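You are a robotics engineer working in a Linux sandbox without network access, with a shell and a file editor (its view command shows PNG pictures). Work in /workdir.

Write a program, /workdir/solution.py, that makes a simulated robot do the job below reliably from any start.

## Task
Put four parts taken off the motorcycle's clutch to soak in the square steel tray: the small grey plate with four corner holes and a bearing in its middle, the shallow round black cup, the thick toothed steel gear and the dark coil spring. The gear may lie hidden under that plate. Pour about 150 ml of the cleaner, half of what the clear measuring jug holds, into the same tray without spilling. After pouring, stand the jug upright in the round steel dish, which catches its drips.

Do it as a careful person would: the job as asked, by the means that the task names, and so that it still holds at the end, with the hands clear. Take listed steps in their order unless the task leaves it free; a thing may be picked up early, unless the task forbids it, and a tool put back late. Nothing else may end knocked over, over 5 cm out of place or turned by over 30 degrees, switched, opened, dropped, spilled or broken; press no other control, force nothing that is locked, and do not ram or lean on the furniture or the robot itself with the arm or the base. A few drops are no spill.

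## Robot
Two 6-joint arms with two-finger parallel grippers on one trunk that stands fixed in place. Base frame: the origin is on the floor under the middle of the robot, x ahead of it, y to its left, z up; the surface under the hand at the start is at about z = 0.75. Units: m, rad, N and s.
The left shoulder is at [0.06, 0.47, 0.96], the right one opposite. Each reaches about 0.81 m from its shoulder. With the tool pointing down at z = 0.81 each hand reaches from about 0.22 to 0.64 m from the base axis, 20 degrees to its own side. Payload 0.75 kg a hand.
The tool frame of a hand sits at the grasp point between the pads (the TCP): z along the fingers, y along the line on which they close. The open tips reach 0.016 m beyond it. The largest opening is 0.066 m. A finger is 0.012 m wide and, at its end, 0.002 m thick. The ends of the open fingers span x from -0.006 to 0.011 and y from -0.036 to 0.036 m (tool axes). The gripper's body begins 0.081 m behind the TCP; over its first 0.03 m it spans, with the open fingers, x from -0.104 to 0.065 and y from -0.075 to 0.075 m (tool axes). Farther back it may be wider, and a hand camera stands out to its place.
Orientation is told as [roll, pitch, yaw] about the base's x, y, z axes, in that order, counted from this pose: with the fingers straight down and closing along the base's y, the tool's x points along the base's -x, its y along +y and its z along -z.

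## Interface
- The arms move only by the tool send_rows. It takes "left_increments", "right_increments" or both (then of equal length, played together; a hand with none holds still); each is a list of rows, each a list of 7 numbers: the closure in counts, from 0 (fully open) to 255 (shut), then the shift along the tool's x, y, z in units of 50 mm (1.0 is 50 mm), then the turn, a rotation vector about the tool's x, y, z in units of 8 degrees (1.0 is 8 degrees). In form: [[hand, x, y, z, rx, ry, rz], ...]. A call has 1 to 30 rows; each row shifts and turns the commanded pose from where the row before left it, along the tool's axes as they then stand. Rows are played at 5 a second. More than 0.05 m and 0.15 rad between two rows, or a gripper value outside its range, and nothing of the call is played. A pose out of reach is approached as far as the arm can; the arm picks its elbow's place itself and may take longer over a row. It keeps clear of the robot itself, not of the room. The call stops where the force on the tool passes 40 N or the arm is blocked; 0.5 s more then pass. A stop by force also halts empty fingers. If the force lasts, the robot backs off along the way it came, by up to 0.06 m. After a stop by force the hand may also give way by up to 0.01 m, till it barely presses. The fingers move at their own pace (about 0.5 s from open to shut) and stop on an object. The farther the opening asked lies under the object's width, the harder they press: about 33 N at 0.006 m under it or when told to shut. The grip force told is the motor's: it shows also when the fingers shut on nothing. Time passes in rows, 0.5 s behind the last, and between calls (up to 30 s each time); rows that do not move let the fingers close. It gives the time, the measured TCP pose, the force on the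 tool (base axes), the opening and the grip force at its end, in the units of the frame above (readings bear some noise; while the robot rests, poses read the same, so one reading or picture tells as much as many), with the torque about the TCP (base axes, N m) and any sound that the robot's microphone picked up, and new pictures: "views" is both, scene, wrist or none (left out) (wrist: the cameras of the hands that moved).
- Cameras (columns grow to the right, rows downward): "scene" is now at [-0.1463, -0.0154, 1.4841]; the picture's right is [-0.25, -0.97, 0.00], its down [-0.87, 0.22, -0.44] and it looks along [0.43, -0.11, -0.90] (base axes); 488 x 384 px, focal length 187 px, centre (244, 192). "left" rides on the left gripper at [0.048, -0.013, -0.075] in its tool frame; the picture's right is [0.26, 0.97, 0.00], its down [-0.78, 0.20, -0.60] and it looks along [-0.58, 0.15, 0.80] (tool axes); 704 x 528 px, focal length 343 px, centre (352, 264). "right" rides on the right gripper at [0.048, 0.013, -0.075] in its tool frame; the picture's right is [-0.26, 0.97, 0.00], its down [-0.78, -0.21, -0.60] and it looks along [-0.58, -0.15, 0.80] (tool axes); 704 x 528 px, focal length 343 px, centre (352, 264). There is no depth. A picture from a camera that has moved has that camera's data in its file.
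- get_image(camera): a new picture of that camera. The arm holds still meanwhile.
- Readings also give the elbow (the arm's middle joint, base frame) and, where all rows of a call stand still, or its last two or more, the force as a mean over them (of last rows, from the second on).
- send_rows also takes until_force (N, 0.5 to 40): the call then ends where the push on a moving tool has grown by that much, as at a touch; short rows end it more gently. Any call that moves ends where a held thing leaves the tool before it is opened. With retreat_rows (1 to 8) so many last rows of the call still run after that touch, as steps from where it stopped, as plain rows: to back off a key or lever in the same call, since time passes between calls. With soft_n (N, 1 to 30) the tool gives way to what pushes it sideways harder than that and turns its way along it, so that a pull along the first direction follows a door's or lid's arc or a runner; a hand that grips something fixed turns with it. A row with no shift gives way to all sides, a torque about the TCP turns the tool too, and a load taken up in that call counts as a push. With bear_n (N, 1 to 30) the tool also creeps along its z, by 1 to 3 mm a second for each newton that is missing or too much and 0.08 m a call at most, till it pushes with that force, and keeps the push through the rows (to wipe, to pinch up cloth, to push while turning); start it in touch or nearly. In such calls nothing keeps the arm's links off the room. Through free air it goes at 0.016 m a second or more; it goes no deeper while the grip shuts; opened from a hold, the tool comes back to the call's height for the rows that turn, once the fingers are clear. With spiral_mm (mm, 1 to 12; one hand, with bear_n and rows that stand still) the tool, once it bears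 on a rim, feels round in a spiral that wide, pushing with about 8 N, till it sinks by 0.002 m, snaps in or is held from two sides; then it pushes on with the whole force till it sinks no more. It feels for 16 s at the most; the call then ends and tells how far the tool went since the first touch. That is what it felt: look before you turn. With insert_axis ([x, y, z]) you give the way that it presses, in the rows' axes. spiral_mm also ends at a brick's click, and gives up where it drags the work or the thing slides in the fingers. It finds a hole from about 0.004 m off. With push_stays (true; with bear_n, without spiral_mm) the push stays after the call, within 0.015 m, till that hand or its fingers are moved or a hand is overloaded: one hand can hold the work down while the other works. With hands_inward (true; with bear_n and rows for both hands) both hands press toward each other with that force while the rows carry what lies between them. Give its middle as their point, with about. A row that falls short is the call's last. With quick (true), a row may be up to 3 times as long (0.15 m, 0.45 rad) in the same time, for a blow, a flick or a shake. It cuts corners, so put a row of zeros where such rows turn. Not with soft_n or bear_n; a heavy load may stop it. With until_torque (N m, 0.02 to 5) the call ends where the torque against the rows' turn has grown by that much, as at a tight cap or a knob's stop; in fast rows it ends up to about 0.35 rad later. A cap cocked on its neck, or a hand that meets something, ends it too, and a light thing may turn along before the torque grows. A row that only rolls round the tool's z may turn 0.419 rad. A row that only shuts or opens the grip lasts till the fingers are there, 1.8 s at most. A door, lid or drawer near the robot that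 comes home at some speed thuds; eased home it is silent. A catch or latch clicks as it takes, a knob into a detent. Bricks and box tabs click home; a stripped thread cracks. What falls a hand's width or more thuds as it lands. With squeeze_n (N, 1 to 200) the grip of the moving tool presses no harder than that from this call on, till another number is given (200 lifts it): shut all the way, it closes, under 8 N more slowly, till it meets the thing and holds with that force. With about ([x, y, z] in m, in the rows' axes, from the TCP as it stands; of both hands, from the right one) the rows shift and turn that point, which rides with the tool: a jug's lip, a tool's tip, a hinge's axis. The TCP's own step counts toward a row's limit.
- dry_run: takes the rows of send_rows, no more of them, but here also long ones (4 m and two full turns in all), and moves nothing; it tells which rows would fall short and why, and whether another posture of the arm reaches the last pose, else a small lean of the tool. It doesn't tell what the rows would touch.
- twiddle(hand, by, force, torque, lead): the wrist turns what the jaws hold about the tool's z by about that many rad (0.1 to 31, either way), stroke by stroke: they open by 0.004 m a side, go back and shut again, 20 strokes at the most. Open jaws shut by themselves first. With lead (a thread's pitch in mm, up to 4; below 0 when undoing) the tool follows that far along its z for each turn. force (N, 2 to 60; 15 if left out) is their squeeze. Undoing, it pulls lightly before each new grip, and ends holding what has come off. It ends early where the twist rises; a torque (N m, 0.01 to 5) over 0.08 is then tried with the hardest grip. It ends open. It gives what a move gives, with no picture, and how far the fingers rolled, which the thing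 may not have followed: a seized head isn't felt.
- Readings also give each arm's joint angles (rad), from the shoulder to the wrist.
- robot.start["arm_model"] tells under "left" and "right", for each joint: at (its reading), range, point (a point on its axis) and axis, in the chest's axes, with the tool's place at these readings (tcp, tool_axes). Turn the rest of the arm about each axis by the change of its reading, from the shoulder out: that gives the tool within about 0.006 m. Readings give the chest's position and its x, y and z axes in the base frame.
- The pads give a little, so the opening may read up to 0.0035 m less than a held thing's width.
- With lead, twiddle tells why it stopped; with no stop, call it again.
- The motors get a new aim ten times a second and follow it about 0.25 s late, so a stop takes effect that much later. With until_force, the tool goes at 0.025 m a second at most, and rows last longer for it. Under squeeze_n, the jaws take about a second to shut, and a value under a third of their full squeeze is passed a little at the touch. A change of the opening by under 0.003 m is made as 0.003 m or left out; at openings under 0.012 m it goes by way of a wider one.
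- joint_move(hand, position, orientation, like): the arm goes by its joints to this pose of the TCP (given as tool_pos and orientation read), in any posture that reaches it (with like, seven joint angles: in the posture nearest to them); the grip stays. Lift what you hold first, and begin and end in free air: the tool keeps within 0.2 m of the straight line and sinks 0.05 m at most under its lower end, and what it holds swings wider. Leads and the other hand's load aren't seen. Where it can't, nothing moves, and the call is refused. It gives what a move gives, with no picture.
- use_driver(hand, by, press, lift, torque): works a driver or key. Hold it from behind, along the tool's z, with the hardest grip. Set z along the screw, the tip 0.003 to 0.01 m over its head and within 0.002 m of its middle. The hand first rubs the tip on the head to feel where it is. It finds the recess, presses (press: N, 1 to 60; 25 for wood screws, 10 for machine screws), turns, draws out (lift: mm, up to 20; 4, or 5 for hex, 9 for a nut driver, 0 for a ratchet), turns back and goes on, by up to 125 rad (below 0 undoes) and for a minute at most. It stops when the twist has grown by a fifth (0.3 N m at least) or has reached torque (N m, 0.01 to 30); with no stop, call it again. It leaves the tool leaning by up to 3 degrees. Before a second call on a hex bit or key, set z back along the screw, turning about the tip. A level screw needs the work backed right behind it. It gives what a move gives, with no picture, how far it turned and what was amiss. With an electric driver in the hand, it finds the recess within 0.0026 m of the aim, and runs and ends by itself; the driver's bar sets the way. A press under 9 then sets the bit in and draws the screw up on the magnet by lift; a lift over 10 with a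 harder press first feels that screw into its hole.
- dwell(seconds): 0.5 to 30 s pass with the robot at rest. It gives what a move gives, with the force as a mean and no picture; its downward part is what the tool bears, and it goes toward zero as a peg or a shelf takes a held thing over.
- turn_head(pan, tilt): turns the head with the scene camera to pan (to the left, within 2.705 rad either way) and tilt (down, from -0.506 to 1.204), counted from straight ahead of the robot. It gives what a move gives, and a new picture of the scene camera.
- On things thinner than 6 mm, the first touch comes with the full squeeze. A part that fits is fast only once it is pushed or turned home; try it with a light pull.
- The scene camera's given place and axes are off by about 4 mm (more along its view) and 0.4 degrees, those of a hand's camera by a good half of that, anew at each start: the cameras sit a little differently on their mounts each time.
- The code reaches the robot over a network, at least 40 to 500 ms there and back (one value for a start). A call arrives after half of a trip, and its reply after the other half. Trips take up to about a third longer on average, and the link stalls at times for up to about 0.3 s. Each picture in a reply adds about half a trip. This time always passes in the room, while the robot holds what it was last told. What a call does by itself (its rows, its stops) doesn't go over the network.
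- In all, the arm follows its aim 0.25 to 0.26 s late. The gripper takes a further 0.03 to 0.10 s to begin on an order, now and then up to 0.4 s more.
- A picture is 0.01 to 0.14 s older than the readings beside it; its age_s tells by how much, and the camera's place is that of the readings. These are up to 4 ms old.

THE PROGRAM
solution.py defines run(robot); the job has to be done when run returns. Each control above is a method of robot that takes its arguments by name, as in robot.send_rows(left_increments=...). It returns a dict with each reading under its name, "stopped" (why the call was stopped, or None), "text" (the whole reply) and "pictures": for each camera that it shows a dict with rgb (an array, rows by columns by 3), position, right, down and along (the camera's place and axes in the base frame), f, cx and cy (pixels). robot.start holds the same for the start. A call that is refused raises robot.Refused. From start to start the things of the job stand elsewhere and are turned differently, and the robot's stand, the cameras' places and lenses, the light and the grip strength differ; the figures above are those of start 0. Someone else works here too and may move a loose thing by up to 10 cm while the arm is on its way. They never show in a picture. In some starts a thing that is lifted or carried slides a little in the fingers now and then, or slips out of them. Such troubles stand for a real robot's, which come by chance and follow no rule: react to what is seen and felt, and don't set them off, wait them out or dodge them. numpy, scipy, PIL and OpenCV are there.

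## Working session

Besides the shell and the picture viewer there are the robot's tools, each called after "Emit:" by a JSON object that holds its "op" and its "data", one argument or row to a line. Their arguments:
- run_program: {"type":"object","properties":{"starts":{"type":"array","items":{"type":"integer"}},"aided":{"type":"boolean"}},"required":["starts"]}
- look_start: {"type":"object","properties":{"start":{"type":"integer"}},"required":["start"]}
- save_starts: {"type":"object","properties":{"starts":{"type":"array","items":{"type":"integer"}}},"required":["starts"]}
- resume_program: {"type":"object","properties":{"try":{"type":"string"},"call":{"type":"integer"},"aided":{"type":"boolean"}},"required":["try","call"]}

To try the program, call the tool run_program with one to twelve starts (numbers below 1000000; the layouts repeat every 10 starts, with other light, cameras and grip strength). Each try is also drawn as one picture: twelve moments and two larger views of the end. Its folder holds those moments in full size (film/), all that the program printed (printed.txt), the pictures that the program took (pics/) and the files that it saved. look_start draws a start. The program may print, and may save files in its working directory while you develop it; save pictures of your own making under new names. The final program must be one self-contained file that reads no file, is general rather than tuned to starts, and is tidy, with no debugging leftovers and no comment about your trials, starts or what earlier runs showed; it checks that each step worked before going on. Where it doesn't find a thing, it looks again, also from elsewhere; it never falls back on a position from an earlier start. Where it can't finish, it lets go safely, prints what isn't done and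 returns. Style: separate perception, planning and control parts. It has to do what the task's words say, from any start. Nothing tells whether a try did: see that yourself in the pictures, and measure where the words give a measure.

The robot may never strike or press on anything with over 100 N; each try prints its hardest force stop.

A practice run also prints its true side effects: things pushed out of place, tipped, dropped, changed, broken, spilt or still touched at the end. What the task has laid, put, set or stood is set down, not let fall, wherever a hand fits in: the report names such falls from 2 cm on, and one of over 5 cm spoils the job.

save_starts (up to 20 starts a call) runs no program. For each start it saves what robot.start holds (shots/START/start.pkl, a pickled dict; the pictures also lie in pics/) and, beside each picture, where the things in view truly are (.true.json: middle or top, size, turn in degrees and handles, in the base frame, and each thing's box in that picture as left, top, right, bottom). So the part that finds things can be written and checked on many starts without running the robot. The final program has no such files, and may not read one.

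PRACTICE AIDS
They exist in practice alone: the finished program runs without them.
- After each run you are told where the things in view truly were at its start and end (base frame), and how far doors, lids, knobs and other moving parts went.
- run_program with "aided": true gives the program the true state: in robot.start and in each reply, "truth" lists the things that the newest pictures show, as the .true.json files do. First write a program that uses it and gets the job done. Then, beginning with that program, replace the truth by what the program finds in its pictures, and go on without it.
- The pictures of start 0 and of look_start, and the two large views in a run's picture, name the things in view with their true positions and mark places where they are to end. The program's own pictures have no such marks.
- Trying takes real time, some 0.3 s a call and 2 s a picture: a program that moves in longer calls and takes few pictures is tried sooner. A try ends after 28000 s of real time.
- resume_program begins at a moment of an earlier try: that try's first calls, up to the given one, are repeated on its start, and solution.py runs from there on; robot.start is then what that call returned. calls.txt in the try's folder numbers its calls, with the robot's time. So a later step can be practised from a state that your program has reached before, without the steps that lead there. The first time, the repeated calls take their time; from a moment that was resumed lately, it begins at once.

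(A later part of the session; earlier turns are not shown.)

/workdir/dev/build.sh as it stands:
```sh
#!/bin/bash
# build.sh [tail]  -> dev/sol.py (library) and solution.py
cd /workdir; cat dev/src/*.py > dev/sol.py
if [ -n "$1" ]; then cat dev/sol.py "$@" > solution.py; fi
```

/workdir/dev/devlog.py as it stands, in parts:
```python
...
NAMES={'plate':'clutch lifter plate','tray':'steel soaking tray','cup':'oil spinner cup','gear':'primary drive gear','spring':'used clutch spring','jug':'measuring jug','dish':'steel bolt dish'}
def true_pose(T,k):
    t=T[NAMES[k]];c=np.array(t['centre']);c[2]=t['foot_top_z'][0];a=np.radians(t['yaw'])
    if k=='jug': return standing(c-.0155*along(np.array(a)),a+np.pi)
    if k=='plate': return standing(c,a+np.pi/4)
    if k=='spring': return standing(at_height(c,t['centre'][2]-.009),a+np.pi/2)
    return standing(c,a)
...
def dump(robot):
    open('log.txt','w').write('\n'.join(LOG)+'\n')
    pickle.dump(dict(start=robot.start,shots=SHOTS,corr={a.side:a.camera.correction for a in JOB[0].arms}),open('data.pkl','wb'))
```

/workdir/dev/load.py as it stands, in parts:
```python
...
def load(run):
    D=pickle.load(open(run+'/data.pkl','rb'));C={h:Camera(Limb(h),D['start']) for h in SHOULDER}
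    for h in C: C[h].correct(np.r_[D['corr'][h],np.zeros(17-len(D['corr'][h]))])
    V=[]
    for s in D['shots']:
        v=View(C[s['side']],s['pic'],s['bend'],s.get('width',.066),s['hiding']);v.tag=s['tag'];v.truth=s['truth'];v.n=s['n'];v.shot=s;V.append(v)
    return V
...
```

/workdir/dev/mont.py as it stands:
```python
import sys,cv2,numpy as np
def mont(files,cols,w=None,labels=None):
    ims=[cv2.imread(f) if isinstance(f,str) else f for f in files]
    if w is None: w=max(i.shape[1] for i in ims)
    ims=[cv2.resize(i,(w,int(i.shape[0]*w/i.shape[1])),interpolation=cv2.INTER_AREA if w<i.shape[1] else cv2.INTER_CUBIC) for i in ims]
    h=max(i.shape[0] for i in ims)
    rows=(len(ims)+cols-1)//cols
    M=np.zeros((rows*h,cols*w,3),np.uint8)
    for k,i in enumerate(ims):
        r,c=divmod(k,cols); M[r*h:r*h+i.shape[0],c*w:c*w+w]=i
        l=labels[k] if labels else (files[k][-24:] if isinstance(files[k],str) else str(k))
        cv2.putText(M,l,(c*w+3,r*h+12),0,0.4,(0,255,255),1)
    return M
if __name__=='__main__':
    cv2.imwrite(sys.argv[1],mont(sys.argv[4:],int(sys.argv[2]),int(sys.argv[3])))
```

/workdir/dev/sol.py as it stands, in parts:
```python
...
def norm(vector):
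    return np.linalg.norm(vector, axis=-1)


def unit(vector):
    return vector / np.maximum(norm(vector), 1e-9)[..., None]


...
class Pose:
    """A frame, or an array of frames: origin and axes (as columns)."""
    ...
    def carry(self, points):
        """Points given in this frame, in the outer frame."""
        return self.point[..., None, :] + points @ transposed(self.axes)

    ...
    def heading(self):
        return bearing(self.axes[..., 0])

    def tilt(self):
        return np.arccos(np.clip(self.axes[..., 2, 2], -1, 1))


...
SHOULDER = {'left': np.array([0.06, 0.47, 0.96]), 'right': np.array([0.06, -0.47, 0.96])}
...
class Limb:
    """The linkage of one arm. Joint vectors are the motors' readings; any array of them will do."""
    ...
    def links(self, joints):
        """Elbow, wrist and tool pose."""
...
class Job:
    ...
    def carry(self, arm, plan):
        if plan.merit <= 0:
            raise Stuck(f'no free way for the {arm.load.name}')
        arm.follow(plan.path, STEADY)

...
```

```bash
cd /workdir && dev/build.sh && cat > dev/w1.py <<'EOF'
exec(open('dev/load.py').read())
import json
LAY={}
for i in range(10):
    T={}
    for f in glob.glob('shots/%d/pics/*.true.json'%i):
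        d=json.load(open(f)); d=d if isinstance(d,list) else d.get('things',d)
        for t in d: T[t['name']]=t
    LAY[i]={k:true_pose(T,k) for k in NAMES if NAMES[k] in T}
for i in (0,2,3,4,5,6,7,8,9):
    D=pickle.load(open('runs/011_start%d/data.pkl'%i,'rb'));T=D['shots'][-1]['truth']
    for k in NAMES:
        if k not in LAY[i] and NAMES[k] in T: LAY[i][k]=true_pose(T,k)
pickle.dump({i:{k:(p.point,p.axes) for k,p in L.items()} for i,L in LAY.items()},open('dev/layouts.pkl','wb'))
for i,L in LAY.items():
    print(i,' '.join('%s %s y%.0f (L%.2f R%.2f)'%(k,L[k].point[:2].round(3),np.degrees(L[k].heading()),norm((L[k].point-SHOULDER['left'])[:2]),norm((L[k].point-SHOULDER['right'])[:2])) for k in ('jug','tray','dish') if k in L),len(L))
EOF
timeout 200 python3 dev/w1.py; grep -nE "STOP|^>.*(tip|carry|lift|take|stand_jug)|tipped|contents" runs/014_start2/log.txt | sed -n '/pour\|jug/,$p' | tail -n 48 | cut -c1-140
```

```text
0 jug [ 0.389 -0.084] y90 (L0.64 R0.51) tray [0.343 0.172] y-124 (L0.41 R0.70) dish [ 0.562 -0.216] y-173 (L0.85 R0.56) 7
1 jug [ 0.389 -0.034] y90 (L0.60 R0.55) tray [0.365 0.188] y167 (L0.42 R0.73) dish [ 0.548 -0.2  ] y-83 (L0.83 R0.56) 7
2 jug [ 0.291 -0.036] y-79 (L0.56 R0.49) tray [0.312 0.25 ] y-4 (L0.33 R0.76) dish [ 0.513 -0.224] y91 (L0.83 R0.52) 7
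3 jug [ 0.389 -0.084] y90 (L0.64 R0.51) tray [0.34  0.181] y-103 (L0.40 R0.71) dish [ 0.54 -0.17] y-90 (L0.80 R0.57) 7
4 jug [ 0.339 -0.134] y90 (L0.67 R0.44) tray [0.305 0.057] y-170 (L0.48 R0.58) dish [ 0.49 -0.22] y-90 (L0.81 R0.50) 7
5 jug [0.294 0.019] y-36 (L0.51 R0.54) tray [0.321 0.247] y104 (L0.34 R0.76) dish [ 0.486 -0.257] y138 (L0.84 R0.48) 7
6 jug [ 0.389 -0.084] y90 (L0.64 R0.51) tray [0.328 0.212] y63 (L0.37 R0.73) dish [ 0.524 -0.3  ] y16 (L0.90 R0.49) 7
7 jug [ 0.389 -0.084] y90 (L0.64 R0.51) tray [0.381 0.102] y5 (L0.49 R0.66) dish [ 0.564 -0.308] y-176 (L0.93 R0.53) 7
8 jug [ 0.339 -0.084] y90 (L0.62 R0.48) tray [0.324 0.11 ] y-84 (L0.45 R0.64) dish [ 0.521 -0.173] y180 (L0.79 R0.55) 7
9 jug [ 0.339 -0.084] y90 (L0.62 R0.48) tray [0.29  0.216] y-169 (L0.34 R0.72) dish [ 0.518 -0.242] y85 (L0.85 R0.51) 7
129:   232 jug_contents V59+5 [ 0.2979 -0.0374  0.7502] y-80 t0.0 = 295.711  
132:> 234 521s take right Plan(0.94 [ 0.354 -0.028  0.881] h-170 l0.07)
139:> 246 547s lift right 0.770
142:> 248 550s carry right Plan(0.94 )
152:   271 jug_contents V65+5 [ 0.2957 -0.033   0.75  ] y125 t0.0 = 294.716  
153:> 272 608s take right Plan(0.46 [ 0.358 -0.107  0.841] h35 l1.27)
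159:> 287 635s lift right 0.815
164:   295 jug_contents V71+3 [ 0.2996 -0.0405  0.8081] y124 t4.7 = 294.716  
165:> 296 651s carry right Plan(0.27 [0.452 0.108 0.91 ] h43 l1.24)
168:   303 jug_contents V74+3 [0.3775 0.1716 0.8094] y132 t2.5 = 297.701  
172:> 306 676s tip right 1.139 0.913
176:   tipped [0.4424 0.1096 0.8631] y133 t63.9 true 63 [0.395, 0.156, 0.909] [0.798, 1.019]
177:   STOP 310 stopped in row 7 (right hand): the force on the tool passed its limit at 40 N (the readings are from after the stop); the co
181:   316 jug_contents V78+3 [0.4417 0.107  0.8399] y137 t59.8 = None  
182:> 317 711s carry right Plan(0.51 [0.448 0.105 0.911] h40 l1.25)
183:   STOP 318 stopped in row 7 (right hand): the force on the tool passed its limit at 40 N (the readings are from after the stop); the co
187:   324 jug_contents V81+3 [0.4352 0.1147 0.8317] y136 t55.9 = 138.802  
188:> 325 728s carry right Plan(0.54 [0.448 0.105 0.91 ] h40 l1.26)
189:   STOP 326 stopped in row 6 (right hand): the force on the tool passed its limit at 40 N (the readings are from after the stop); the co
193:   332 jug_contents V84+3 [0.4282 0.1137 0.8209] y135 t55.1 = None  
194:> 333 744s carry right Plan(0.54 [0.449 0.105 0.91 ] h41 l1.25)
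195:   STOP 334 stopped in row 7 (right hand): the force on the tool passed its limit at 40 N (the readings are from after the stop); the co
199:   340 jug_contents V87+3 [0.4198 0.1098 0.819 ] y135 t54.0 = 142.576  
200:> 341 759s carry right Plan(0.62 [0.448 0.103 0.912] h40 l1.27)
201:   STOP 342 stopped in row 8 (right hand): the force on the tool passed its limit at 40 N (the readings are from after the stop); the co
202:> 342 761s carry right Plan(1.00 )
209:> 348 779s stand_jug 
220:   386 jug_contents V101+5 [ 0.2969 -0.029   0.7501] y120 t0.0 = 219.115  
221:> 387 858s take right Plan(0.90 [ 0.353 -0.108  0.841] h30 l1.27)
227:> 401 885s lift right 0.815
232:   409 jug_contents V107+3 [ 0.3066 -0.0305  0.8088] y121 t5.5 = 204.609  
233:> 410 904s carry right Plan(1.00 [ 0.57  -0.31   0.905] h31 l1.21)
236:   417 jug_contents V110+3 [ 0.5148 -0.2329  0.8066] y122 t0.9 = 205.574  
```

```bash
cd /workdir && cat > dev/w2.py <<'EOF'
exec(open('dev/load.py').read())
def moment(l,q,com,m):
    e,w,t=l.links(q);u=unit((w-l.base.point)*[1,1,0]);r=lambda p:((p-l.base.point)*u).sum(-1)
    return .79*r((e+l.base.point)/2)+.74*r((e+w)/2)+.96*r(w+.09*t.axes[...,2])+m*r(com),r(w),r(t.point),r(com)
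for run in ('014_start1','014_start2','014_start3','014_start5'):
    D=pickle.load(open('runs/%s/data.pkl'%run,'rb'));l=Limb('right');last=None
    for s in D['shots']:
        if s['tag'].startswith('gauge'):
            q=s['postures']['right'];j=Pose(*s['things']['jug'])
            if last is None or np.abs(q-last).max()>.01: print(run,s['n'],q.round(2),np.round(moment(l,q,j.carry(np.array([[0,0,.045]]))[0],.43),2),'t%.0f'%np.degrees(j.tilt()))
            last=q
EOF
timeout 200 python3 dev/w2.py;  grep -nE "STOP|^>.*(tip|carry|lift|take|stand_jug)|tipped|contents|glide.*right" runs/014_start5/log.txt | tail -n 42 | cut -c1-140
```

```text
014_start1 215 [ 1.17  0.46  2.03 -1.82  1.07  2.45] [0.9  0.37 0.46 0.53] t1
014_start1 223 [ 1.17  0.7   1.59 -2.02  0.88  2.38] [1.14 0.46 0.6  0.66] t0
014_start1 237 [ 1.18  0.67  1.64 -2.06  0.91  2.43] [1.12 0.46 0.6  0.65] t0
014_start1 252 [ 1.16  0.71  1.58 -2.12  0.95  2.44] [1.15 0.47 0.61 0.66] t0
014_start1 260 [ 0.76  0.54  1.97 -1.98  1.21  2.59] [0.95 0.38 0.48 0.55] t1
014_start2 291 [ 1.06  0.3   2.34  0.59 -0.8  -0.31] [0.78 0.29 0.46 0.49] t1
014_start2 299 [ 1.07  0.82  1.3   1.05 -0.33 -0.85] [1.27 0.52 0.7  0.72] t1
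014_start2 312 [ 1.21  0.88  1.03  1.49 -0.7  -2.29] [1.3  0.55 0.7  0.69] t60
014_start2 320 [ 1.21  0.89  1.03  1.5  -0.68 -2.22] [1.31 0.55 0.7  0.7 ] t56
014_start2 328 [ 1.22  0.88  1.07  1.48 -0.69 -2.18] [1.3  0.55 0.7  0.69] t55
014_start2 336 [ 1.23  0.85  1.13  1.43 -0.71 -2.1 ] [1.28 0.54 0.69 0.68] t54
014_start2 405 [ 1.12  0.31  2.32  0.78 -0.84 -0.39] [0.79 0.3  0.45 0.5 ] t1
014_start2 413 [ 0.19  0.41  2.09 -0.59 -0.6   0.43] [0.89 0.35 0.53 0.49] t0
014_start3 210 [ 1.13  0.37  2.2  -1.83  1.05  2.52] [0.81 0.33 0.42 0.49] t1
014_start3 218 [ 1.19  0.63  1.69 -1.9   0.79  2.32] [1.09 0.44 0.58 0.64] t1
014_start3 232 [ 1.19  0.63  1.67 -1.92  0.77  2.32] [1.1  0.45 0.59 0.64] t1
014_start3 246 [ 1.18  0.63  1.66 -1.91  0.76  2.33] [1.11 0.45 0.59 0.65] t1
014_start3 254 [ 0.75  0.46  2.02 -1.95  0.93  2.55] [0.93 0.37 0.49 0.56] t0
014_start5 251 [ 1.11  0.42  2.12 -2.5   0.78  2.76] [0.91 0.35 0.52 0.55] t1
014_start5 259 [ 1.05  0.83  1.28 -2.16  0.39  2.33] [1.28 0.52 0.7  0.72] t1
014_start5 269 [ 1.07  0.83  1.25 -1.91  0.44  1.92] [1.28 0.52 0.7  0.71] t12
014_start5 277 [ 1.04  0.81  1.27 -2.24  0.41  2.36] [1.28 0.52 0.71 0.72] t1
014_start5 291 [ 1.04  0.84  1.26 -2.28  0.4   2.46] [1.29 0.52 0.71 0.72] t0
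014_start5 306 [ 1.05  0.82  1.28 -2.27  0.41  2.45] [1.28 0.52 0.7  0.72] t0
014_start5 321 [ 1.09  0.8   1.31 -2.14  0.53  2.35] [1.27 0.51 0.69 0.72] t1
014_start5 330 [ 0.86  0.43  2.08 -1.38  1.39  2.59] [0.8  0.36 0.35 0.44] t1
014_start5 349 [ 0.87  0.44  2.06 -1.38  1.41  2.55] [0.8  0.36 0.35 0.44] t1
014_start5 368 [ 0.87  0.44  2.08 -1.41  1.38  2.58] [0.8  0.36 0.35 0.45] t0
117:> 198 487s take left Plan(0.95 [0.325 0.068 0.881] h-126 l0.07)
124:> 213 520s lift left 0.770
127:> 215 523s carry left Plan(0.95 )
135:   233 jug_contents V58+5 [0.2895 0.0293 0.7503] y128 t0.0 = 291.735  
136:> 234 575s take right Plan(0.41 [ 0.356 -0.041  0.842] h38 l1.27)
140:   glide 246 right err [-0.2 -0.  -0.4] [ 0.   0.1 -0.1] w0.0360
142:> 247 607s lift right 0.815
144:   glide 248 right err [ 0.2 -2.6 -8.3] [-1.7 -0.   0.4] w0.0059
147:   255 jug_contents V64+3 [0.2939 0.0246 0.8078] y127 t4.2 = 302.681  
148:> 256 624s carry right Plan(0.33 [0.451 0.108 0.908] h43 l1.25)
151:   263 jug_contents V67+3 [0.3829 0.1698 0.8061] y130 t2.1 = 294.716  
155:> 266 646s tip right 1.138 0.916
156:   STOP 267 stopped in row 14 (right hand): the force on the tool passed its limit at 40 N (the readings are from after the stop); the c
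160:   273 jug_contents V71+3 [0.3855 0.1541 0.7958] y129 t10.0 = 315.667  
161:> 274 663s carry right Plan(0.30 [0.453 0.112 0.914] h43 l1.28)
164:   281 jug_contents V74+3 [0.3846 0.1741 0.8308] y131 t2.6 = 312.665  
168:> 284 685s tip right 1.138 0.901
169:   glide 285 right err [ 3.  -4.1 16.4] [ 2.3  0.3 -0.7] w0.0059
170:   glide 286 right err [-0.3  0.2  1. ] [ 0.6  0.1 -0.1] w0.0059
171:   tipped [0.4414 0.1118 0.8672] y130 t64.6 true 64 [0.407, 0.154, 0.912] [0.802, 1.022]
172:   glide 289 right err [ 0.4 -0.1 -1.1] [ 0.2  0.1 -0.4] w0.0058
175:   295 jug_contents V78+3 [0.3849 0.1779 0.8144] y130 t0.2 = 194.978  
179:> 298 731s tip right 1.188 1.004
180:   glide 300 right err [-0.1 -0.7  4.9] [ 0.  -0.4  0.1] w0.0059
181:   glide 301 right err [-0.  -0.4 -1.5] [ 0.1  0.3 -0.3] w0.0059
182:   tipped [0.4384 0.1078 0.8655] y130 t67.7 true 67 [0.399, 0.156, 0.908] [0.798, 1.017]
183:   glide 304 right err [ 0.  -0.2 -3. ] [-0.   0.1 -0.2] w0.0058
186:   310 jug_contents V82+3 [0.3878 0.1595 0.8205] y133 t6.2 = None  
190:   317 jug_contents V85+3 [0.3813 0.1731 0.8125] y135 t1.6 = 142.576  
191:> 318 786s carry right Plan(0.60 [0.443 0.105 0.919] h38 l1.31)
194:   325 jug_contents V88+3 [0.3789 0.1787 0.831 ] y131 t2.0 = 147.300  
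195:> 325 796s stand_jug 
196:> 326 800s carry right Plan(0.93 [ 0.425 -0.33   0.905] h-42 l1.28)
200:   334 jug_contents V91+3 [ 0.4844 -0.257   0.8144] y48 t1.9 = 143.520  
207:> 346 865s carry right Plan(1.00 [ 0.428 -0.323  0.908] h-41 l1.29)
210:   353 jug_contents V99+3 [ 0.4849 -0.2491  0.8166] y49 t0.7 = 148.246  
217:> 365 917s carry right Plan(1.00 [ 0.428 -0.327  0.906] h-41 l1.28)
220:   372 jug_contents V107+3 [ 0.4851 -0.2519  0.8155] y50 t1.9 = 124.695  
224:   glide 376 right err [-0.3 -0.6 -0.6] [-0.1  0.5  0.1] w0.0059
226:   glide 377 right err [1. 2. 0.] [ 0.  -0.1  0.1] w0.0059
227:   glide 380 right err [1.9 0.3 5.9] [ 0.9 -1.7 -0.5] w0.0058
229:   glide 382 right err [0.7 0.7 5.7] [ 0.9 -1.3 -0.2] w0.0357
```

```bash
cd /workdir && for r in 014_start1 014_start2 014_start3 014_start5; do echo $r; grep -E "unmoved (dish|tray|jug)|sightings dish" runs/$r/log.txt | cut -c1-130 | tail -n 14; done; grep -n "~seat jug" runs/014_start2/log.txt | sed -n 5,14p; cat dev/src/30_find.py
```

```text
014_start1
   unmoved tray V34+1 f0.50 [-1.   0.2  0. ]
   unmoved tray V34+1 f0.50 [-1.   0.2  0. ]
   unmoved tray V42+1 f0.50 [-0.6  0.6  0. ]
   unmoved tray V42+1 f0.50 [-0.6  0.6  0. ]
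   188 sightings dish V49+3 = [ 0.5502 -0.1947  0.7505] y0 t0.0 f0.54  
   unmoved jug V57+1 f0.39 [1.  1.1 0. ]
   unmoved jug V57+1 f0.39 [1.  1.1 0. ]
   unmoved tray V64+1 f0.44 [0.6 1.5 0. ]
   unmoved tray V64+1 f0.44 [0.6 1.5 0. ]
   unmoved tray V68+1 f0.48 [0.3 1.9 0. ]
   unmoved tray V68+1 f0.48 [0.3 1.9 0. ]
   unmoved dish V75+1 f0.31 [0.4 3.6 0. ]
   unmoved dish V75+1 f0.31 [0.4 3.6 0. ]
   unmoved dish V76+5 f0.46 [ 0.8  1.8 -0.8]
014_start2
   222 sightings dish V56+3 = [ 0.5179 -0.2286  0.7504] y0 t0.0 f0.53  
   unmoved jug V64+1 f0.27 [ 0.6 -3.2  0. ]
   unmoved jug V64+1 f0.27 [ 0.6 -3.2  0. ]
   unmoved jug V70+1 f0.37 [-0.9 -0.2  0. ]
   unmoved jug V70+1 f0.37 [-0.9 -0.2  0. ]
   unmoved tray V77+1 f0.44 [-0.1  0.   0. ]
   unmoved tray V77+1 f0.44 [-0.1  0.   0. ]
   unmoved dish V90+5 f0.43 [-0.4  2.2  0.2]
   376 sightings dish V98+3 = [ 0.518  -0.2295  0.7508] y0 t0.0 f0.55  
   unmoved jug V106+1 f0.35 [0.8 0.3 0. ]
   unmoved jug V106+1 f0.35 [0.8 0.3 0. ]
   unmoved dish V113+1 f0.36 [-2.3  2.5  0. ]
   unmoved dish V113+1 f0.36 [-2.3  2.5  0. ]
   unmoved dish V114+5 f0.50 [ 0.   2.2 -0.6]
014_start3
   unmoved tray V34+1 f0.47 [-0.9  0.6  0. ]
   unmoved tray V34+1 f0.47 [-0.9  0.6  0. ]
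   unmoved tray V42+1 f0.51 [0.1 0.3 0. ]
   unmoved tray V42+1 f0.51 [0.1 0.3 0. ]
   183 sightings dish V49+3 = [ 0.5375 -0.1663  0.7521] y0 t0.0 f0.54  
   unmoved jug V57+1 f0.43 [ 0.5 -3.6  0. ]
   unmoved jug V57+1 f0.43 [ 0.5 -3.6  0. ]
   unmoved tray V64+1 f0.43 [-1.1 -2.4  0. ]
   unmoved tray V64+1 f0.43 [-1.1 -2.4  0. ]
   unmoved tray V68+1 f0.46 [-1.1 -2.   0. ]
   unmoved tray V68+1 f0.46 [-1.1 -2.   0. ]
   unmoved dish V75+1 f0.42 [-3.4  4.5  0. ]
   unmoved dish V75+1 f0.42 [-3.4  4.5  0. ]
   unmoved dish V76+5 f0.48 [-0.2  2.7 -1.3]
014_start5
   unmoved tray V77+1 f0.51 [-1.7 -1.1  0. ]
   unmoved tray V81+1 f0.43 [-0.9  2.   0. ]
   unmoved tray V81+1 f0.43 [-0.9  2.   0. ]
   unmoved dish V94+1 f0.28 [0.3 1.5 0. ]
   unmoved dish V94+2 f0.27 [0.9 1.5 0.8]
   unmoved dish V94+2 f0.27 [0.9 1.5 0.8]
   345 sightings dish V96+3 = [ 0.486  -0.2518  0.7504] y0 t0.0 f0.32  
   unmoved dish V102+1 f0.29 [-0.9 -0.3  0. ]
   unmoved dish V102+2 f0.29 [-0.5 -0.2  0.5]
   unmoved dish V102+2 f0.29 [-0.5 -0.2  0.5]
   364 sightings dish V104+3 = [ 0.4862 -0.2518  0.7498] y0 t0.0 f0.31  
   unmoved dish V110+1 f0.30 [-1.  -1.1  0. ]
   unmoved dish V110+1 f0.30 [-1.  -1.1  0. ]
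   unmoved dish V111+5 f0.42 [ 0.  -0.8  0.8]
160:   ~seat jug 288 [27. 85. -5.] t 5 w0.0057
173:   ~seat jug 307 [22. 85. -6.] t 50 w0.0054
203:   ~seat jug 343 [28. 86. -5.] t 2 w0.0054
228:   ~seat jug 402 [30. 85. -1.] t 6 w0.0062
# ======================================================================================
# Perception: finding things by their edges
# ======================================================================================

def gradients(image):
    return cv2.Sobel(image, -1, 1, 0, scale=0.125), cv2.Sobel(image, -1, 0, 1, scale=0.125)


def edge_field(grey, faintest=0.004):
    """For each pixel the direction of its edge, as a vector at twice the angle of length up to 1."""
    across, down = gradients(cv2.GaussianBlur(grey, (0, 0), 0.7))
    energy = across ** 2 + down ** 2
    scale = energy + 0.6 * cv2.GaussianBlur(energy, (0, 0), 3) + faintest ** 2
    return np.dstack([down ** 2 - across ** 2, -2 * across * down]) / scale[..., None]


def doubled(directions):
    x, y = np.moveaxis(unit(directions), -1, 0)
    return np.stack([x * x - y * y, 2 * x * y], -1)


def edges_of(view, blur):
    """A view's edge field, spread by so many pixels, with the mask as its third channel."""
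    if blur not in view.cache:
        field = cv2.GaussianBlur(edge_field(view.grey) * view.free[..., None], (0, 0), blur)
        view.cache[blur] = np.dstack([field, view.free])
    return view.cache[blur]


def curve(points):
    """Rows of place and direction along a closed line."""
    return np.c_[points, unit(np.roll(points, -1, 0) - np.roll(points, 1, 0))]


def circle(radius, z, count=48, centre=(0, 0)):
    return curve(np.reshape(radius, (-1, 1)) * along(np.arange(count) * 2 * np.pi / count) + at_height(centre, z))


def segment(start, end, count):
    return np.c_[np.linspace(start, end, count), np.tile(unit(np.subtract(end, start)), (count, 1))]


def rounded_square(half, corner, z, count):
    straight = half - corner
    side = segment((half, -straight, z), (half, straight, z), count // 4)
    bend = circle(corner, z, 16, (straight, straight))[1:4]
    return np.concatenate([turned(np.r_[side, bend], quarter * np.pi / 2) for quarter in range(4)])


def turned(outline, heading):
    return (outline.reshape(-1, 3) @ turn(2, heading).T).reshape(-1, 6)


def pose_fit(views, outline, poses, blur):
    """How well an outline lies on the views' edges at each of several poses, from about 0 to 1."""
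    places, directions = poses.carry(outline[:, :3]), outline[:, 3:] @ transposed(poses.axes)
    total, weight = 0.0, 0.1
    for view in views:
        pixels = view.project(places)
        edges = sample(edges_of(view, blur), pixels)
        nearness = min(1.5, (0.3 / norm(places.mean((0, 1)) - view.pose.point)) ** 2)
        total += nearness * (edges[..., :2] * doubled(view.project(places + 5e-4 * directions) - pixels)).sum(-1).mean(-1)
        weight += nearness * edges[..., 2].mean(-1)
    return total / weight


def polish(fit, pose, spread, blurs=(3, 3, 2, 2, 1, 1, 1, 1), pivot=0.0):
    """The pose nearby that fits best, and its fit. The spread covers shifts, then turns about a pivot's height."""
    draw = np.random.default_rng(0).standard_normal
    centre = pose.point + pivot * pose.axes[:, 2]

    def moved(changes):
        spin = rotation(changes[:, 3:])
        return Pose(centre + changes[:, :3] + spin @ (pose.point - centre), spin @ pose.axes)

    best, spread = np.zeros(6), np.array(spread, float)
    for blur in blurs:
        changes = best + spread * draw((40 * np.count_nonzero(spread), 6))
        changes[0] = best
        elite = changes[np.argsort(-fit(moved(changes), blur))[:len(changes) // 12]]
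        best, spread = elite.mean(0), 0.65 * elite.std(0) + 0.3 * spread
    return moved(best[None])[0], fit(moved(best[None]), blurs[-1])[0]


def plane_field(views, grid, z, field_of):
    """A field, such as the edges, on the plane at height z, as far as the views agree on it."""
    total, weights = 0, 0
    for view in views:
        image, weight = grid.lay_out(view, view.grey, z)
        weight = cv2.erode(weight, np.ones((5, 5), np.uint8))[..., None]
        total, weights = total + field_of(image) * weight, weights + weight
    return total / (weights + 0.3)


def correlate(field, kernel):
    return sum(cv2.filter2D(field[..., i], -1, kernel[..., i].astype(np.float32), borderType=cv2.BORDER_CONSTANT)
               for i in range(field.shape[-1]))


def best_cells(scores, border, count, apart):
    """Row, column and layer of the highest separate peaks in a stack of maps, away from the border."""
    top = np.max(scores, 0)
    cells = np.argwhere((top >= cv2.dilate(top, np.ones((apart, apart), np.uint8)))[border:-border, border:-border]) + border
    return [(i, j, np.argmax([score[i, j] for score in scores])) for i, j in cells[np.argsort(-top[tuple(cells.T)])[:count]]]


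def around(point, reach):
    return point[0] - reach, point[0] + reach, point[1] - reach, point[1] + reach


def widened(area, margin):
    return np.add(area, [-margin, margin, -margin, margin])


def outline_guesses(views, outline, area, foot, headings):
    """Poses in an area at which the level lines of an outline show best."""
    half = int(norm(outline[:, :2]).max() / 0.002) + 1
    grid = Grid(widened(area, half * 0.002), 0.001)
    fields = {z: cv2.GaussianBlur(plane_field(views, grid, foot + z, edge_field), (0, 0), 1.2)[::2, ::2]
              for z in set(outline[:, 2])}
    scores = []
    for heading in headings:
        score = 0
        for z, field in fields.items():
            line = turned(outline[outline[:, 2] == z], heading)
            kernel = np.zeros((2 * half + 1, 2 * half + 1, 2))
            np.add.at(kernel, tuple(np.round(line[:, :2].T / 0.002).astype(int) + half), doubled(line[:, [4, 3]]))
            score += correlate(field, kernel)
        scores.append(score)
    return [standing([grid.x[2 * i], grid.y[2 * j], foot], headings[k]) for i, j, k in best_cells(scores, half, 4, 9)]


def stripe_field(grey):
    """For each pixel the direction of the stripes about it, at twice the angle, and how busy it is, up to 1."""
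    across, down = gradients(np.log(cv2.GaussianBlur(grey, (0, 0), 0.6) + 0.05))
    field = np.dstack([down ** 2 - across ** 2, -2 * across * down, across ** 2 + down ** 2])
    field = cv2.GaussianBlur(field, (0, 0), 1.2)
    return field / (field[..., 2:] + 0.05 ** 2)


def spring_template(heading):
    """A busy patch with cross stripes inside and two long flanks, on calm ground; in cells of 1 mm."""
    cells = np.stack(np.meshgrid(*[np.arange(-32, 33)] * 2, indexing='ij'), -1)
    length, side = np.moveaxis(np.abs(cells @ turn(2, heading)[:2, :2]), -1, 0)
    body, core, flanks, ground = [zone / zone.sum() for zone in (
        (length < 17.5) & (side < 9.5), (length < 17.5) & (side < 5), (length < 16) & (side > 7) & (side < 10.5),
        (length < 28) & (side < 20) & ((length > 21) | (side > 13)))]
    stripes = core - flanks / 2
    return np.dstack([stripes * np.cos(2 * heading), -stripes * np.sin(2 * heading), body - ground]) / 2


def coil_rhythm(views, pose):
    """How much more the brightness along a pose's x beats at the spring's pitch than at other ones."""
    x, y = np.meshgrid(np.linspace(-0.016, 0.016, 65), np.linspace(-0.004, 0.004, 5))
    points = pose.carry(np.stack([x, y, np.full_like(x, 0.013)], -1))
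    total, weight = 0.0, 0.1
    for view in views:
        pixels = view.project(points)
        steps = np.diff(np.log(sample(view.grey, pixels) + 0.05), axis=1)
        own, finer, coarser = [np.abs((steps * np.exp(2j * np.pi * x[:, 1:] / pitch)).mean(1)).mean()
                               for pitch in (0.0055, 0.004, 0.007)]
        share = sample(view.free, pixels).min() * min(1.5, (0.3 / norm(pose.point - view.pose.point)) ** 3)
        total, weight = total + share * (own - (finer + coarser) / 2), weight + share
    return total / weight


def spring_sightings(views, area, foot):
    """Poses in an area that look like the lying spring, each with its fit."""
    grid = Grid(widened(area, 0.032), 0.001)
    field = plane_field(views, grid, foot + 0.01, stripe_field)
    headings = np.arange(30) * np.pi / 30
    scores = [correlate(field, spring_template(heading)) for heading in headings]
    found = [(standing([grid.x[i], grid.y[j], foot], headings[k]), scores[k][i, j]) for i, j, k in best_cells(scores, 32, 5, 25)]
    return [(pose, score + 6 * coil_rhythm(views, pose)) for pose, score in found]


def jug_rim():
    angle = wrap(np.arange(96) * 2 * np.pi / 96)
    return circle(0.0588 + 0.0113 * np.exp(-(np.abs(angle) / 0.36) ** 1.8), 0.1455, 96)


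@dataclass(frozen=True)
class Appearance:
    """The edges of a thing in its own frame, the headings that differ, and the fit that counts as seeing it."""
    outline: np.ndarray
    headings: np.ndarray
    least_fit: float


PLATE_HOLES = [circle(radius, 0.006, 12, (x, y)) for x in (-0.018, 0.018) for y in (-0.018, 0.018)
               for radius in (0.003, 0.0062)]
APPEARANCE = {
    'tray': Appearance(rounded_square(0.0835, 0.014, 0.0392, 120), np.radians(np.arange(0, 90, 2.5)), 0.36),
    'dish': Appearance(circle(0.0765, 0.0315, 120), np.zeros(1), 0.3),
    'jug': Appearance(jug_rim(), np.radians(np.arange(0, 360, 10)), 0.24),
    'plate': Appearance(np.concatenate([rounded_square(0.0265, 0.009, 0.006, 48), *PLATE_HOLES, circle(0.0155, 0.012, 32),
                                        circle(0.0097, 0.012, 24)]), np.radians(np.arange(0, 90, 6)), 0.24),
    'cup': Appearance(np.concatenate([circle(0.0272, 0.015, 64), circle(0.0243, 0.015, 48), circle(0.011, 0.012, 24)]),
                      np.zeros(1), 0.26),
    'gear': Appearance(np.concatenate([circle(0.0257, 0.015, 64), circle(0.022, 0.015, 64)]), np.zeros(1), 0.26),
    'spring': Appearance(None, None, 0.46),
}
LOOKALIKES = {'cup': 'gear', 'gear': 'cup'}


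def refit(name, views, pose, slack=0.003):
    """The pose of a standing thing close to a guess, and its fit."""
    if name == 'spring':
        return max(spring_sightings(views, around(pose.point, 3 * slack), pose.point[2]), key=fit_of, default=(pose, 0.0))
    look = APPEARANCE[name]
    spread = [slack, slack, 0.002 if len(views) > 1 else 0, 0, 0, 0.06 if len(look.headings) > 1 else 0]
    return polish(lambda poses, blur: pose_fit(views, look.outline, poses, blur), pose, spread)


def sightings(name, views, area, feet):
    """The poses in an area at which a thing shows, best first, each with its fit."""
    look = APPEARANCE[name]
    if name == 'spring':
        found = spring_sightings(views, area, feet[0])
    else:
        found = [refit(name, views, guess, 0.002) for foot in feet
                 for guess in outline_guesses(views, look.outline, area, foot, look.headings)]
    found = [(pose, fit) for pose, fit in found if fit > look.least_fit]
    if name in LOOKALIKES:
        found = [(pose, fit) for pose, fit in found if fit > fit_of(refit(LOOKALIKES[name], views, pose))]
    return sorted(found, key=fit_of, reverse=True)


def fit_of(sighting):
    return sighting[1]


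def clutter_map(views, pose):
    """A function that tells for points about a part how much seems to lie there, from 0 to 1."""
    grid = Grid(around(pose.point, 0.07), 0.001)
    busy = plane_field(views, grid, pose.point[2] + 0.007, stripe_field)[..., 2].copy()
    return lambda points: sample(busy, (points[..., 1::-1] - [grid.y[0], grid.x[0]]) / grid.step)


# ======================================================================================
# Perception: the jug in the hand, and its contents
# ======================================================================================

JUG_RADIUS, JUG_FLARE = 0.0475, 0.0655          # inside, at the foot, and its growth with height
JUG_FLOOR = 0.004                               # where the liquid's edge would show with nothing in it
JUG_OUTLINE = np.concatenate([jug_rim(), circle(0.048, 0.002, 48)])


def refit_jug(views, pose):
    """The pose of the jug close to a guess, with its tilt, and its fit."""
    def fit(poses, blur):
        return pose_fit(views, JUG_OUTLINE, poses, blur)

    pose, _ = polish(fit, pose, [0.007, 0.007, 0.007, 0.04, 0.04, 0.05], (6, 5, 4, 3, 3, 2), pivot=0.14)
    return polish(fit, pose, [0.002, 0.002, 0.001, 0.02, 0.02, 0.03], (2, 2, 1, 1, 1, 1), pivot=0.14)


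def level_profiles(view, jug, levels):
    """How clearly the liquid's edge shows at each level: by brightness on the near wall, by tint on the far one."""
    towards_eye = bearing(jug.inverse().carry(view.pose.point[None])[0])
    tint = (view.rgb[..., 1] - view.rgb[..., 0]) / (view.rgb.mean(-1) + 0.05)
    profiles = []
    for image, side, step in ((np.log(view.grey), 0, 0.05), (tint, np.pi, 0.03)):
        outward = along(towards_eye + side + np.linspace(-0.9, 0.9, 60))
        z = levels[:, None] - (JUG_RADIUS + JUG_FLARE * levels[:, None]) * (outward @ jug.axes[2]) / jug.axes[2, 2]
        pixels = view.project(jug.carry((JUG_RADIUS + JUG_FLARE * z[..., None]) * outward + z[..., None] * UP))
        strip = cv2.GaussianBlur(sample(image, pixels), (0, 0), 1.5, sigmaY=2.5)
        clear = cv2.erode(sample(view.free, pixels), np.ones((21, 7), np.uint8))
        profiles.append((np.tanh(-7 * np.gradient(strip, axis=0) / step) * clear).mean(1))
    return profiles


def jug_contents(views, jug):
    """The millilitres in a nearly upright jug, or None where the views do not agree on a level."""
    levels = np.arange(0.007, 0.07, 0.00025)
    from_the_side = [view for view in views if unit(view.pose.point - jug.point - 0.07 * UP)[2] < 0.73]
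    if not from_the_side:
        return None
    near, far = np.mean([level_profiles(view, jug, levels) for view in from_the_side], 0)
    close = np.abs(levels[:, None] - levels) < 0.004
    i, j = np.unravel_index(np.argmax(np.where(close, near[:, None] + far, -1)), close.shape)
    if min(near[i], far[j]) < 0.15:
        return None
    depth = np.linspace(JUG_FLOOR, (levels[i] + levels[j]) / 2, 50)
    return 1e6 * np.pi * np.mean((JUG_RADIUS + JUG_FLARE * depth) ** 2) * (depth[-1] - depth[0])
```

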